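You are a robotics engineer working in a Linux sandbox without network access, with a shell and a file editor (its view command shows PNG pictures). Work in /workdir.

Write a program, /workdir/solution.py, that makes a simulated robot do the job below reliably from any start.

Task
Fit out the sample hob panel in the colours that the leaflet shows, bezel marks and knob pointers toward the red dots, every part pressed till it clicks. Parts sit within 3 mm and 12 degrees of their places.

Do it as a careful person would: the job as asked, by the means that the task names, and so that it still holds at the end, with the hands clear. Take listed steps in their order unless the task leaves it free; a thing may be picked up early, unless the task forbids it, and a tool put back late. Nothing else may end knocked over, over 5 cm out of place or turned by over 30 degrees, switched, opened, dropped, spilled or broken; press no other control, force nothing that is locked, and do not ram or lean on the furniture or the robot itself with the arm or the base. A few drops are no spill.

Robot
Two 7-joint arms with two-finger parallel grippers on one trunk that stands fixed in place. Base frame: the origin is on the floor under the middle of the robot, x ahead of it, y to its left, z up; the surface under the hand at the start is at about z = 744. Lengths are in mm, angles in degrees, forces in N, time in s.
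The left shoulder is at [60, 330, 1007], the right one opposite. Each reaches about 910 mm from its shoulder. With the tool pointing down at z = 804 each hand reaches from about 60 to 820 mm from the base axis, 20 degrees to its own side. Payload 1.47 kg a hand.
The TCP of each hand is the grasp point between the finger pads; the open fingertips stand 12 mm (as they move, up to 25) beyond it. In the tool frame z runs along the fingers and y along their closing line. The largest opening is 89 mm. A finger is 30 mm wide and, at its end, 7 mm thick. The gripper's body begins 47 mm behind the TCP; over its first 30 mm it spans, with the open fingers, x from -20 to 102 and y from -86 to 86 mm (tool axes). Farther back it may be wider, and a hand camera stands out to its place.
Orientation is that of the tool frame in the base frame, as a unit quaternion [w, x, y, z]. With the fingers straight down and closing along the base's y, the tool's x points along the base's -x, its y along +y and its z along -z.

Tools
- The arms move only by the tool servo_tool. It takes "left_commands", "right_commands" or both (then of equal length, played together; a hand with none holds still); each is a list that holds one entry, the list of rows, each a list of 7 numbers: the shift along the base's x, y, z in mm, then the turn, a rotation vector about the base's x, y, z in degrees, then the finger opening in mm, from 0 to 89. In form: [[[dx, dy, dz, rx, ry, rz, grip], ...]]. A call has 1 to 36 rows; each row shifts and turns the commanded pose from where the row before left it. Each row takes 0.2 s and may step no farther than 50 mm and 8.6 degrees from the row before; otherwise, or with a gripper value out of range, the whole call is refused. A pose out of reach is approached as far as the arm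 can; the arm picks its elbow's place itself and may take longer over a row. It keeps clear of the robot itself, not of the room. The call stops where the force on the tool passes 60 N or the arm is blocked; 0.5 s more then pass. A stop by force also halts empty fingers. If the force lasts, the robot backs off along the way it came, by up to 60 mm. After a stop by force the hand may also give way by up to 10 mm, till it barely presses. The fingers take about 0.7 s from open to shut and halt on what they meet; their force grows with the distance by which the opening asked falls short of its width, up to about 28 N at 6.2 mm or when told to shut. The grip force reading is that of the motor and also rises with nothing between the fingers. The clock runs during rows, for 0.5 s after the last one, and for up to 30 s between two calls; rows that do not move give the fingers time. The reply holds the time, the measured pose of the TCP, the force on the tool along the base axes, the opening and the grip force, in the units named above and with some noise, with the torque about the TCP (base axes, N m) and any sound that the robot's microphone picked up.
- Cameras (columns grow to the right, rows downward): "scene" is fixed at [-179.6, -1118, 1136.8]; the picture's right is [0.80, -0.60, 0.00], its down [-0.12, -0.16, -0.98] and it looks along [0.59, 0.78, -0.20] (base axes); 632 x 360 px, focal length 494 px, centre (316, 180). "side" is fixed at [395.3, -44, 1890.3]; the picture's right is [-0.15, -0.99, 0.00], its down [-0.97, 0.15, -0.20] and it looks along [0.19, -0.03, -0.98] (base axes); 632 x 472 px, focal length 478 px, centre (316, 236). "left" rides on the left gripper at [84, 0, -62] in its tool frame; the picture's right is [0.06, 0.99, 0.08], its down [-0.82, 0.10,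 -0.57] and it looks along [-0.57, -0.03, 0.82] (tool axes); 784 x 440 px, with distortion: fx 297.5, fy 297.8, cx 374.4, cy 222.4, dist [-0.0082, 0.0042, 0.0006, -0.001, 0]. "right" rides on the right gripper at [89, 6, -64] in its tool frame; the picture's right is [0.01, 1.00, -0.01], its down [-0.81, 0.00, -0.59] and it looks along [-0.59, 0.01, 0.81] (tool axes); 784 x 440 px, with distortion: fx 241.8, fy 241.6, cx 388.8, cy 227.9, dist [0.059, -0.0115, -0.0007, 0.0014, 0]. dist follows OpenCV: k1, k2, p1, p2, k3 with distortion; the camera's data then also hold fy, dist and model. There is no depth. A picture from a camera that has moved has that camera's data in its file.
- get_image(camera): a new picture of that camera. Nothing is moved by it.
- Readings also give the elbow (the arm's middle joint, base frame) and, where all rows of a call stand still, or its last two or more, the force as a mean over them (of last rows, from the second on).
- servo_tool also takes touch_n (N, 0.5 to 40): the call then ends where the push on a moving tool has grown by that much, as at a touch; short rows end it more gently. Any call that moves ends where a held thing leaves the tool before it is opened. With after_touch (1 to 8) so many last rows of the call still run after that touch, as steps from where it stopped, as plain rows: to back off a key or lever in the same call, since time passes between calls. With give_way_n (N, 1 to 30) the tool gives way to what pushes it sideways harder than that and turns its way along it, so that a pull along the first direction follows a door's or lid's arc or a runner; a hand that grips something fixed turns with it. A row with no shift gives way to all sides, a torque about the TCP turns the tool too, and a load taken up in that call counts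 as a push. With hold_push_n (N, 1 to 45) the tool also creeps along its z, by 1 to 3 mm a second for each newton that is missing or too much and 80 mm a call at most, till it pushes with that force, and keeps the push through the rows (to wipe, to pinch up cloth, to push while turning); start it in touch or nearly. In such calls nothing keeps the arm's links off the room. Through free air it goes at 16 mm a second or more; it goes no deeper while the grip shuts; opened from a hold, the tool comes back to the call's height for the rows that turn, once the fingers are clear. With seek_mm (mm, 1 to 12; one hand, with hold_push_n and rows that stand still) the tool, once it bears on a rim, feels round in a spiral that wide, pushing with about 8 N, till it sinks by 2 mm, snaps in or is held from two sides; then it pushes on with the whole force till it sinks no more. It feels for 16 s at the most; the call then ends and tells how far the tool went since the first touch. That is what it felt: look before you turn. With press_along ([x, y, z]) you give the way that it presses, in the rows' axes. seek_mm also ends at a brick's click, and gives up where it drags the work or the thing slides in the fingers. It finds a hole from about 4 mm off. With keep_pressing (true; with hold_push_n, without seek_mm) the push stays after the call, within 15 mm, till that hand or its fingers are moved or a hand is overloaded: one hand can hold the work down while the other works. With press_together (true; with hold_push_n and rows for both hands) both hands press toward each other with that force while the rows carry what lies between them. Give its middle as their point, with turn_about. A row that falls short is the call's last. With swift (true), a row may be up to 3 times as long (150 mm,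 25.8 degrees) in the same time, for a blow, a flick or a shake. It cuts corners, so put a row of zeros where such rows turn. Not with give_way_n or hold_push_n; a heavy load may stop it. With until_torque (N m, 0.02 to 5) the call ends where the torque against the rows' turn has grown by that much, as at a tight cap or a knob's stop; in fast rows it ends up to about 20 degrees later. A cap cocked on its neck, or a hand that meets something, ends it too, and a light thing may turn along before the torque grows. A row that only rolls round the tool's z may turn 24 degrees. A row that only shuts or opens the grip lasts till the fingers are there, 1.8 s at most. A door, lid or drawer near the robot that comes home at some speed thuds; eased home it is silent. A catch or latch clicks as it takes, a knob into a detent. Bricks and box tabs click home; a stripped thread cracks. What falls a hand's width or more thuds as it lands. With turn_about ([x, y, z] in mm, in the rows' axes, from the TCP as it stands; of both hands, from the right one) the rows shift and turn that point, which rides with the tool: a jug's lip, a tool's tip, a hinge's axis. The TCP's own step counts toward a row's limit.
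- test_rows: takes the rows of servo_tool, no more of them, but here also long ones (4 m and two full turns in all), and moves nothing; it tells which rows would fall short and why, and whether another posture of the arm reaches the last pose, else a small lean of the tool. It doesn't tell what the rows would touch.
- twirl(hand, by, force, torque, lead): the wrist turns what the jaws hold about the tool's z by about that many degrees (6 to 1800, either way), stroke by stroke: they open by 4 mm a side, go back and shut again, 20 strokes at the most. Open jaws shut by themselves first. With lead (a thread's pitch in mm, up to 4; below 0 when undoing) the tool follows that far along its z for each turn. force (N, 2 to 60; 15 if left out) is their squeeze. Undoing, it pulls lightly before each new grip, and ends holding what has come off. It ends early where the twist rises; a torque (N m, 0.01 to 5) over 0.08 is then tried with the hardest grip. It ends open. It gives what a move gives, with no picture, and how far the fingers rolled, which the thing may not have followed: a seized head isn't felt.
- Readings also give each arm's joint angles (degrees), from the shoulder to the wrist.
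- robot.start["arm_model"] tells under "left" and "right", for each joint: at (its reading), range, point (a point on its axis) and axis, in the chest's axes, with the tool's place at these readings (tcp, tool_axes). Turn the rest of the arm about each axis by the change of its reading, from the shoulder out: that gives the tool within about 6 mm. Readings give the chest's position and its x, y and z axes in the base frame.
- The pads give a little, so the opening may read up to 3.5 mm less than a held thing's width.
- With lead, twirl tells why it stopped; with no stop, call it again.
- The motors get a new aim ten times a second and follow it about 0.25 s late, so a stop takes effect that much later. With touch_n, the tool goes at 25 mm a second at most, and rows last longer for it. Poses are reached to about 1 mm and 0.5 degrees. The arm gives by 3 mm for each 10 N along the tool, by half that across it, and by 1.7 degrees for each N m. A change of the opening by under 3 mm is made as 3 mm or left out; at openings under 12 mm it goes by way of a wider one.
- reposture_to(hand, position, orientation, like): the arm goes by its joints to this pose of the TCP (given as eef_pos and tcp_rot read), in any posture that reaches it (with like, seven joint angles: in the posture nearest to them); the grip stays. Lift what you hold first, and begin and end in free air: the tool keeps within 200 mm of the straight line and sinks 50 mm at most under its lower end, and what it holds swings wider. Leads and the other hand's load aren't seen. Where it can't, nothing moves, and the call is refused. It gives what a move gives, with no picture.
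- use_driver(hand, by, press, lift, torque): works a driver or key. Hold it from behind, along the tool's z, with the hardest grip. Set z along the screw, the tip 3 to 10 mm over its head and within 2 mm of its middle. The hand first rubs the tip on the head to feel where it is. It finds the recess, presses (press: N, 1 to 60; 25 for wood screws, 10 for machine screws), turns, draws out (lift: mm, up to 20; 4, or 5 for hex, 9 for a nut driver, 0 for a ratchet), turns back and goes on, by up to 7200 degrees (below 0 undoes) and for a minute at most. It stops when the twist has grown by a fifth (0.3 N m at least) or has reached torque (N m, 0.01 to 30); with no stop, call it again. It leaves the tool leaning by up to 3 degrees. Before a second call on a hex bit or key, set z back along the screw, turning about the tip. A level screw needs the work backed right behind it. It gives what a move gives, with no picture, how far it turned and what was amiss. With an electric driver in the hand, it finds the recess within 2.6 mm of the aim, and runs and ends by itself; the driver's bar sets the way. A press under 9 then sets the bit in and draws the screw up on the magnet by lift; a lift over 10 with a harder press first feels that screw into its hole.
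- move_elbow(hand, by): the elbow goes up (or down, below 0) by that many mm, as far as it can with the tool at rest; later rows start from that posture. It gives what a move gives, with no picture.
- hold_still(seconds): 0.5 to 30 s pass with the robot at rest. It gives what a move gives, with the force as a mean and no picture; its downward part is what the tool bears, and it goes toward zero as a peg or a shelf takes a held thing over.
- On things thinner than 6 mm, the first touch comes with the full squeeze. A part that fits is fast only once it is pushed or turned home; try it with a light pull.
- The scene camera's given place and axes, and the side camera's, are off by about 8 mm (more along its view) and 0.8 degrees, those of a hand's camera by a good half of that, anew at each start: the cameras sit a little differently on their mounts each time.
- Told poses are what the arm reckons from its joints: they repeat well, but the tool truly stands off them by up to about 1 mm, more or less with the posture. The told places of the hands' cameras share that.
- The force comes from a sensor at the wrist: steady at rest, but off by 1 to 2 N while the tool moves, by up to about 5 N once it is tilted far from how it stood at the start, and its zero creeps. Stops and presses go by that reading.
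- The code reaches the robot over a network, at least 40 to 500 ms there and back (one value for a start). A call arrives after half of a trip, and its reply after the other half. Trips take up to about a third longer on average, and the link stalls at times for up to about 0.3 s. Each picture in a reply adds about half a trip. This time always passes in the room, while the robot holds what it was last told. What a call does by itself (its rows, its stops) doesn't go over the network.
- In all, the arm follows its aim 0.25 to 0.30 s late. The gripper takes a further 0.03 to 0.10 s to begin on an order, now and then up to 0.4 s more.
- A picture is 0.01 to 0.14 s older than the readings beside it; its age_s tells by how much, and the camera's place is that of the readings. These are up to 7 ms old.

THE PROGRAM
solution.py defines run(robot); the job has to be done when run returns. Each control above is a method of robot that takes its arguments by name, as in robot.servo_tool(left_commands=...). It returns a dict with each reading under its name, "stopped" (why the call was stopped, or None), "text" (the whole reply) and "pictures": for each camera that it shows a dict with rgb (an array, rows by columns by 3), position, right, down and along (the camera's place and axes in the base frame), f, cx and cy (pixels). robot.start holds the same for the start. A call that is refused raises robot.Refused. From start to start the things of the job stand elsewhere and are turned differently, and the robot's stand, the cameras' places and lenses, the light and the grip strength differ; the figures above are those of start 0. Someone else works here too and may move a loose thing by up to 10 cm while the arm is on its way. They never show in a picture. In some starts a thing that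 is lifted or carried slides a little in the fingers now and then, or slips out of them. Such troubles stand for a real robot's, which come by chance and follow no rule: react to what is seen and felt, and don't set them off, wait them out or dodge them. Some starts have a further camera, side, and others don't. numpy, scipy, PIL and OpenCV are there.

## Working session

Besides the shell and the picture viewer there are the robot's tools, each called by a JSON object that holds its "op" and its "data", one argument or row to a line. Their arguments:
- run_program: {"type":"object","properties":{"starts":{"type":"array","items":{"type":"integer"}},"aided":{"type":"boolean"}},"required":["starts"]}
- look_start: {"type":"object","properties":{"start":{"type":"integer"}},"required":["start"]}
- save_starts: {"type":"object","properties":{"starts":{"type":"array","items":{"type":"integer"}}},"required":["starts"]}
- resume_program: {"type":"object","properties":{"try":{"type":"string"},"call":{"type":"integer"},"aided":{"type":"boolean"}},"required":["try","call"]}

Start 0 reads:
t: 0.0
left_eef_pos: [417.6, 199.8, 1053.8]
left_tcp_rot: [0.0, 0.0, 1.0, 0.0]
left_contact_force: [0.0, 0.0, 0.0]
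left_wrist_torque: [0.0, 0.0, 0.0]
left_finger_gap: 88.8
left_grip_force: 0.0
left_joint angles: [71.7, -27.3, -41.4, 121.3, -18.0, 80.3, -143.3]
left_elbow: [62.0, 435.0, 1285.1]
right_eef_pos: [439.9, -143.7, 1003.4]
right_tcp_rot: [0.0, 0.0, 1.0, 0.0]
right_contact_force: [0.0, 0.0, 0.0]
right_wrist_torque: [0.0, 0.0, 0.0]
right_finger_gap: 88.8
right_grip_force: 0.0
right_joint angles: [66.6, -12.9, -37.2, 121.7, -8.3, 69.0, -146.9]
right_elbow: [78.8, -365.0, 1302.1]
chest position: [0.0, 0.1, 1007.1]
chest axes: [[1.0, -0.0001, 0.0], [0.0001, 1.0, 0.0], [0.0, 0.0, 1.0]]
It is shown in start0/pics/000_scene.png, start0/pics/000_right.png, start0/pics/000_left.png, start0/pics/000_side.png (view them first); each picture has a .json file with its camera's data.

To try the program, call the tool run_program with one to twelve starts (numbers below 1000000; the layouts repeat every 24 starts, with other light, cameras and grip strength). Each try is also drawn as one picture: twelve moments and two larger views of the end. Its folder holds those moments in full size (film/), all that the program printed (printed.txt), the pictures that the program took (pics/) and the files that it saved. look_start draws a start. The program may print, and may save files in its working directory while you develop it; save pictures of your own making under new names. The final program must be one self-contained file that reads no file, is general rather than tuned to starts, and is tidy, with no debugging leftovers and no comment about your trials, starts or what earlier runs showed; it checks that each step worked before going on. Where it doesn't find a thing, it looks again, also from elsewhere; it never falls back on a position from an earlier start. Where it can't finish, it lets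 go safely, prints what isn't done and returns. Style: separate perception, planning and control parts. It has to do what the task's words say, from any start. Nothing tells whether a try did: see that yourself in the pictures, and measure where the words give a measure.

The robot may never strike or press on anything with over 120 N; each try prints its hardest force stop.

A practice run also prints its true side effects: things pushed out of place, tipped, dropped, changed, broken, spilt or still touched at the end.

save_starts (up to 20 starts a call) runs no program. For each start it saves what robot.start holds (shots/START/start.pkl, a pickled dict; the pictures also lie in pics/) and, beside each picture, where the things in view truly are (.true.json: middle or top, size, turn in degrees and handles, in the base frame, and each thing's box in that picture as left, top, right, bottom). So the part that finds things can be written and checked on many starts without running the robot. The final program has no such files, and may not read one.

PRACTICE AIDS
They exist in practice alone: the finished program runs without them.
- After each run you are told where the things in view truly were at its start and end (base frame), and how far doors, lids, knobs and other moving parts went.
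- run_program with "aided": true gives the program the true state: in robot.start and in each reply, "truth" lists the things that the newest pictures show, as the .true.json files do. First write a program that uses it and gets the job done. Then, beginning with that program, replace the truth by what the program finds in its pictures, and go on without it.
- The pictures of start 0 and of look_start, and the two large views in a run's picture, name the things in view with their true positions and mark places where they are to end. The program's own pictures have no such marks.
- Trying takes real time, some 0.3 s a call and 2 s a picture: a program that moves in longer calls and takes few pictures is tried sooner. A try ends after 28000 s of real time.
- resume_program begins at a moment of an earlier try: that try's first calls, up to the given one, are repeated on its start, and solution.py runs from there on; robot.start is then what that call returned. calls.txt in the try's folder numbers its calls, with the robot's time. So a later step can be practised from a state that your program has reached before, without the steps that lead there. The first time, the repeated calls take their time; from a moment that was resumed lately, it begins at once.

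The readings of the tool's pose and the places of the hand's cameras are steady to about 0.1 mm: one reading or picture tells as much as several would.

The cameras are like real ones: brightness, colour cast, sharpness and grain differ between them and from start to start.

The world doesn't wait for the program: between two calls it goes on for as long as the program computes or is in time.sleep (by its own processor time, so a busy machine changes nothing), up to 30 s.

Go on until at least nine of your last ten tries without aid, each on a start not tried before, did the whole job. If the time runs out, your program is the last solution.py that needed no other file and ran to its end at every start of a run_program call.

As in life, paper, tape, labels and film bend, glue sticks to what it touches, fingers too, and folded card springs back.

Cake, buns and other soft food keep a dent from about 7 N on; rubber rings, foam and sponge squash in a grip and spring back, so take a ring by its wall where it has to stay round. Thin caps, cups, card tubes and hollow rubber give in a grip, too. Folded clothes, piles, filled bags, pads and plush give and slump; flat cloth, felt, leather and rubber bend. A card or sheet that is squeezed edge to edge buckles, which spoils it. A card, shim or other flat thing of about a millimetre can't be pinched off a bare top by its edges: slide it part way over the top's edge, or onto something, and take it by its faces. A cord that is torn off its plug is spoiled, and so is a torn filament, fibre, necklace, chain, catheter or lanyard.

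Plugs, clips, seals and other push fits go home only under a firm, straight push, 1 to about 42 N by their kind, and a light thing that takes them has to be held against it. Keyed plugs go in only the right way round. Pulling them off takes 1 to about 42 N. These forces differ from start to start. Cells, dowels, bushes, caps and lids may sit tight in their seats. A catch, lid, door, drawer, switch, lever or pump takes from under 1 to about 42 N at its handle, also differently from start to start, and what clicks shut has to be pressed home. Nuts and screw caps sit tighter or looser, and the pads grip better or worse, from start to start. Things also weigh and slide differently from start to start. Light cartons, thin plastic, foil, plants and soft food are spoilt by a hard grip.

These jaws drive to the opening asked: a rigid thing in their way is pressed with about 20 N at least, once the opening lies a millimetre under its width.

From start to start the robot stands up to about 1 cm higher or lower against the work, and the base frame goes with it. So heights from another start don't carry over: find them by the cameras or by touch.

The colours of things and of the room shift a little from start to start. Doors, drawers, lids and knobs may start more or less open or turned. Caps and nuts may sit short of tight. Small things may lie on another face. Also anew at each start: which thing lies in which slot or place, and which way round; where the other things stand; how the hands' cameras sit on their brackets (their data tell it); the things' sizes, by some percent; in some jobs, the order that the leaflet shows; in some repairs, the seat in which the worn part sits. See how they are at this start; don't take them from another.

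```bash
cd /workdir; ls -laR . | head -50; cat start0/pics/*.json; nproc; free -g; python3 -c "import cv2, scipy, numpy; print(cv2.__version__, scipy.__version__, numpy.__version__)"
```

```text
.:
total 16
drwxr-xr-x  4 agent agent 4096 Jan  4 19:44 .
drwxr-xr-x 22 root  root  4096 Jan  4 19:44 ..
drwxr-xr-x  2 agent agent 4096 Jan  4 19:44 pics
drwxr-xr-x  3 agent agent 4096 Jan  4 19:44 start0

./pics:
total 8
drwxr-xr-x 2 agent agent 4096 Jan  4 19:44 .
drwxr-xr-x 4 agent agent 4096 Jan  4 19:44 ..

./start0:
total 12
drwxr-xr-x 3 agent agent 4096 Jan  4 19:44 .
drwxr-xr-x 4 agent agent 4096 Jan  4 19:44 ..
drwxr-xr-x 2 agent agent 4096 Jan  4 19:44 pics

./start0/pics:
total 1584
drwxr-xr-x 2 agent agent   4096 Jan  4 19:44 .
drwxr-xr-x 3 agent agent   4096 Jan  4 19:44 ..
-rw-r--r-- 1 agent agent    275 Jan  1  1970 000_left.json
-rw-r--r-- 1 agent agent 411486 Jan  1  1970 000_left.png
-rw-r--r-- 1 agent agent    274 Jan  1  1970 000_right.json
-rw-r--r-- 1 agent agent 381408 Jan  1  1970 000_right.png
-rw-r--r-- 1 agent agent    197 Jan  1  1970 000_scene.json
-rw-r--r-- 1 agent agent 400512 Jan  1  1970 000_scene.png
-rw-r--r-- 1 agent agent    197 Jan  1  1970 000_side.json
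-rw-r--r-- 1 agent agent 395472 Jan  1  1970 000_side.png
{"position": [334.4, 198.5, 1115.6], "right": [-0.0614, 0.9948, -0.0821], "down": [0.8173, 0.0973, 0.5679], "along": [0.5729, -0.0322, -0.819], "f": 297.5, "cx": 374.4, "cy": 222.4, "fy": 297.8, "dist": [-0.0082, 0.0042, 0.0006, -0.001, 0], "model": "radial", "age_s": 0.031}{"position": [351.3, -137.1, 1067.4], "right": [-0.0107, 0.9999, 0.009], "down": [0.8101, 0.0034, 0.5863], "along": [0.5862, 0.0136, -0.8101], "f": 241.8, "cx": 388.8, "cy": 227.9, "fy": 241.6, "dist": [0.059, -0.0115, -0.0007, 0.0014, 0], "model": "radial", "age_s": 0.034}{"position": [-179.6, -1118.0, 1136.8], "right": [0.7994, -0.6008, 0.0], "down": [-0.1212, -0.1613, -0.9794], "along": [0.5884, 0.783, -0.2017], "f": 494.5, "cx": 316.0, "cy": 180.0, "age_s": 0.05}{"position": [395.3, -44.0, 1890.3], "right": [-0.1508, -0.9886, 0.0], "down": [-0.9691, 0.1479, -0.1972], "along": [0.1949, -0.0297, -0.9804], "f": 477.7, "cx": 316.0, "cy": 236.0, "age_s": 0.039}2
               total        used        free      shared  buff/cache   available
Mem:               3           0           3           0           0           3
Swap:              0           0           0
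4.12.0 1.16.1 2.3.5
```

View /workdir/start0/pics/000_scene.png

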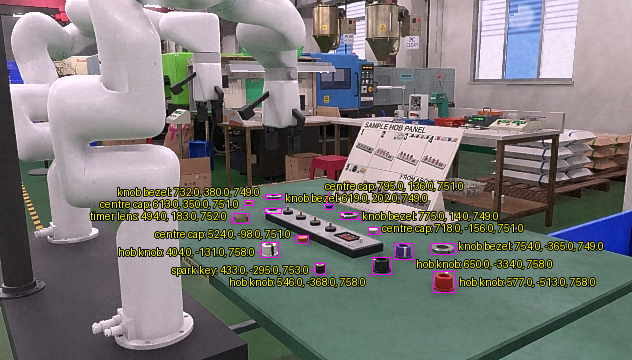

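View /workdir/start0/pics/000_right.png

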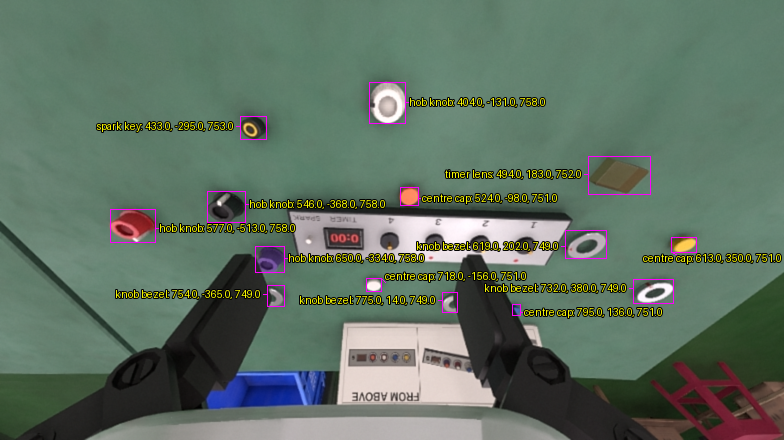

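View /workdir/start0/pics/000_left.png

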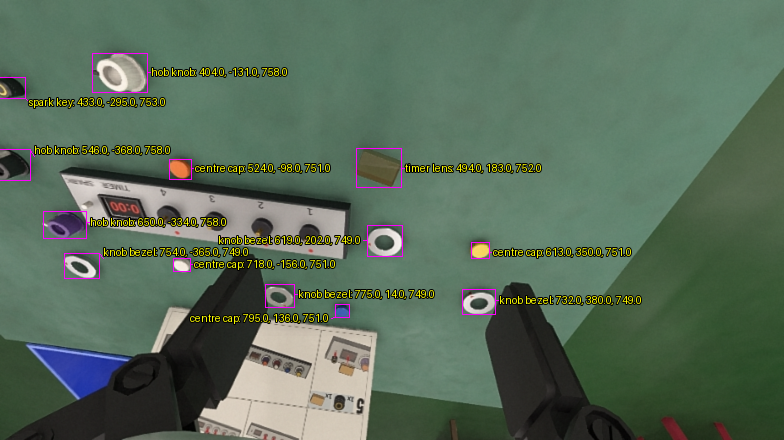

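View /workdir/start0/pics/000_side.png

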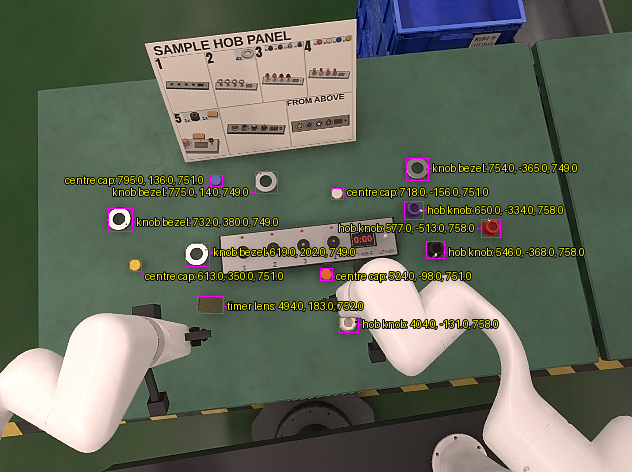

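{"op": "save_starts", "data": {
  "starts": [0,1,2,3,4,5,6,7,8,9,10,11]
}}

```text
shots/0: start.pkl, pics/000_scene.true.json, pics/000_right.true.json, pics/000_left.true.json, pics/000_side.true.json
shots/1: start.pkl, pics/000_scene.true.json, pics/000_right.true.json, pics/000_left.true.json, pics/000_side.true.json
shots/2: start.pkl, pics/000_scene.true.json, pics/000_right.true.json, pics/000_left.true.json, pics/000_side.true.json
shots/3: start.pkl, pics/000_scene.true.json, pics/000_right.true.json, pics/000_left.true.json, pics/000_side.true.json
shots/4: start.pkl, pics/000_scene.true.json, pics/000_right.true.json, pics/000_left.true.json, pics/000_side.true.json
shots/5: start.pkl, pics/000_scene.true.json, pics/000_right.true.json, pics/000_left.true.json, pics/000_side.true.json
shots/6: start.pkl, pics/000_scene.true.json, pics/000_right.true.json, pics/000_left.true.json, pics/000_side.true.json
shots/7: start.pkl, pics/000_scene.true.json, pics/000_right.true.json, pics/000_left.true.json, pics/000_side.true.json
shots/8: start.pkl, pics/000_scene.true.json, pics/000_right.true.json, pics/000_left.true.json, pics/000_side.true.json
shots/9: start.pkl, pics/000_scene.true.json, pics/000_right.true.json, pics/000_left.true.json, pics/000_side.true.json
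shots/10: start.pkl, pics/000_scene.true.json, pics/000_right.true.json, pics/000_left.true.json, pics/000_side.true.json
shots/11: start.pkl, pics/000_scene.true.json, pics/000_right.true.json, pics/000_left.true.json, pics/000_side.true.json
```

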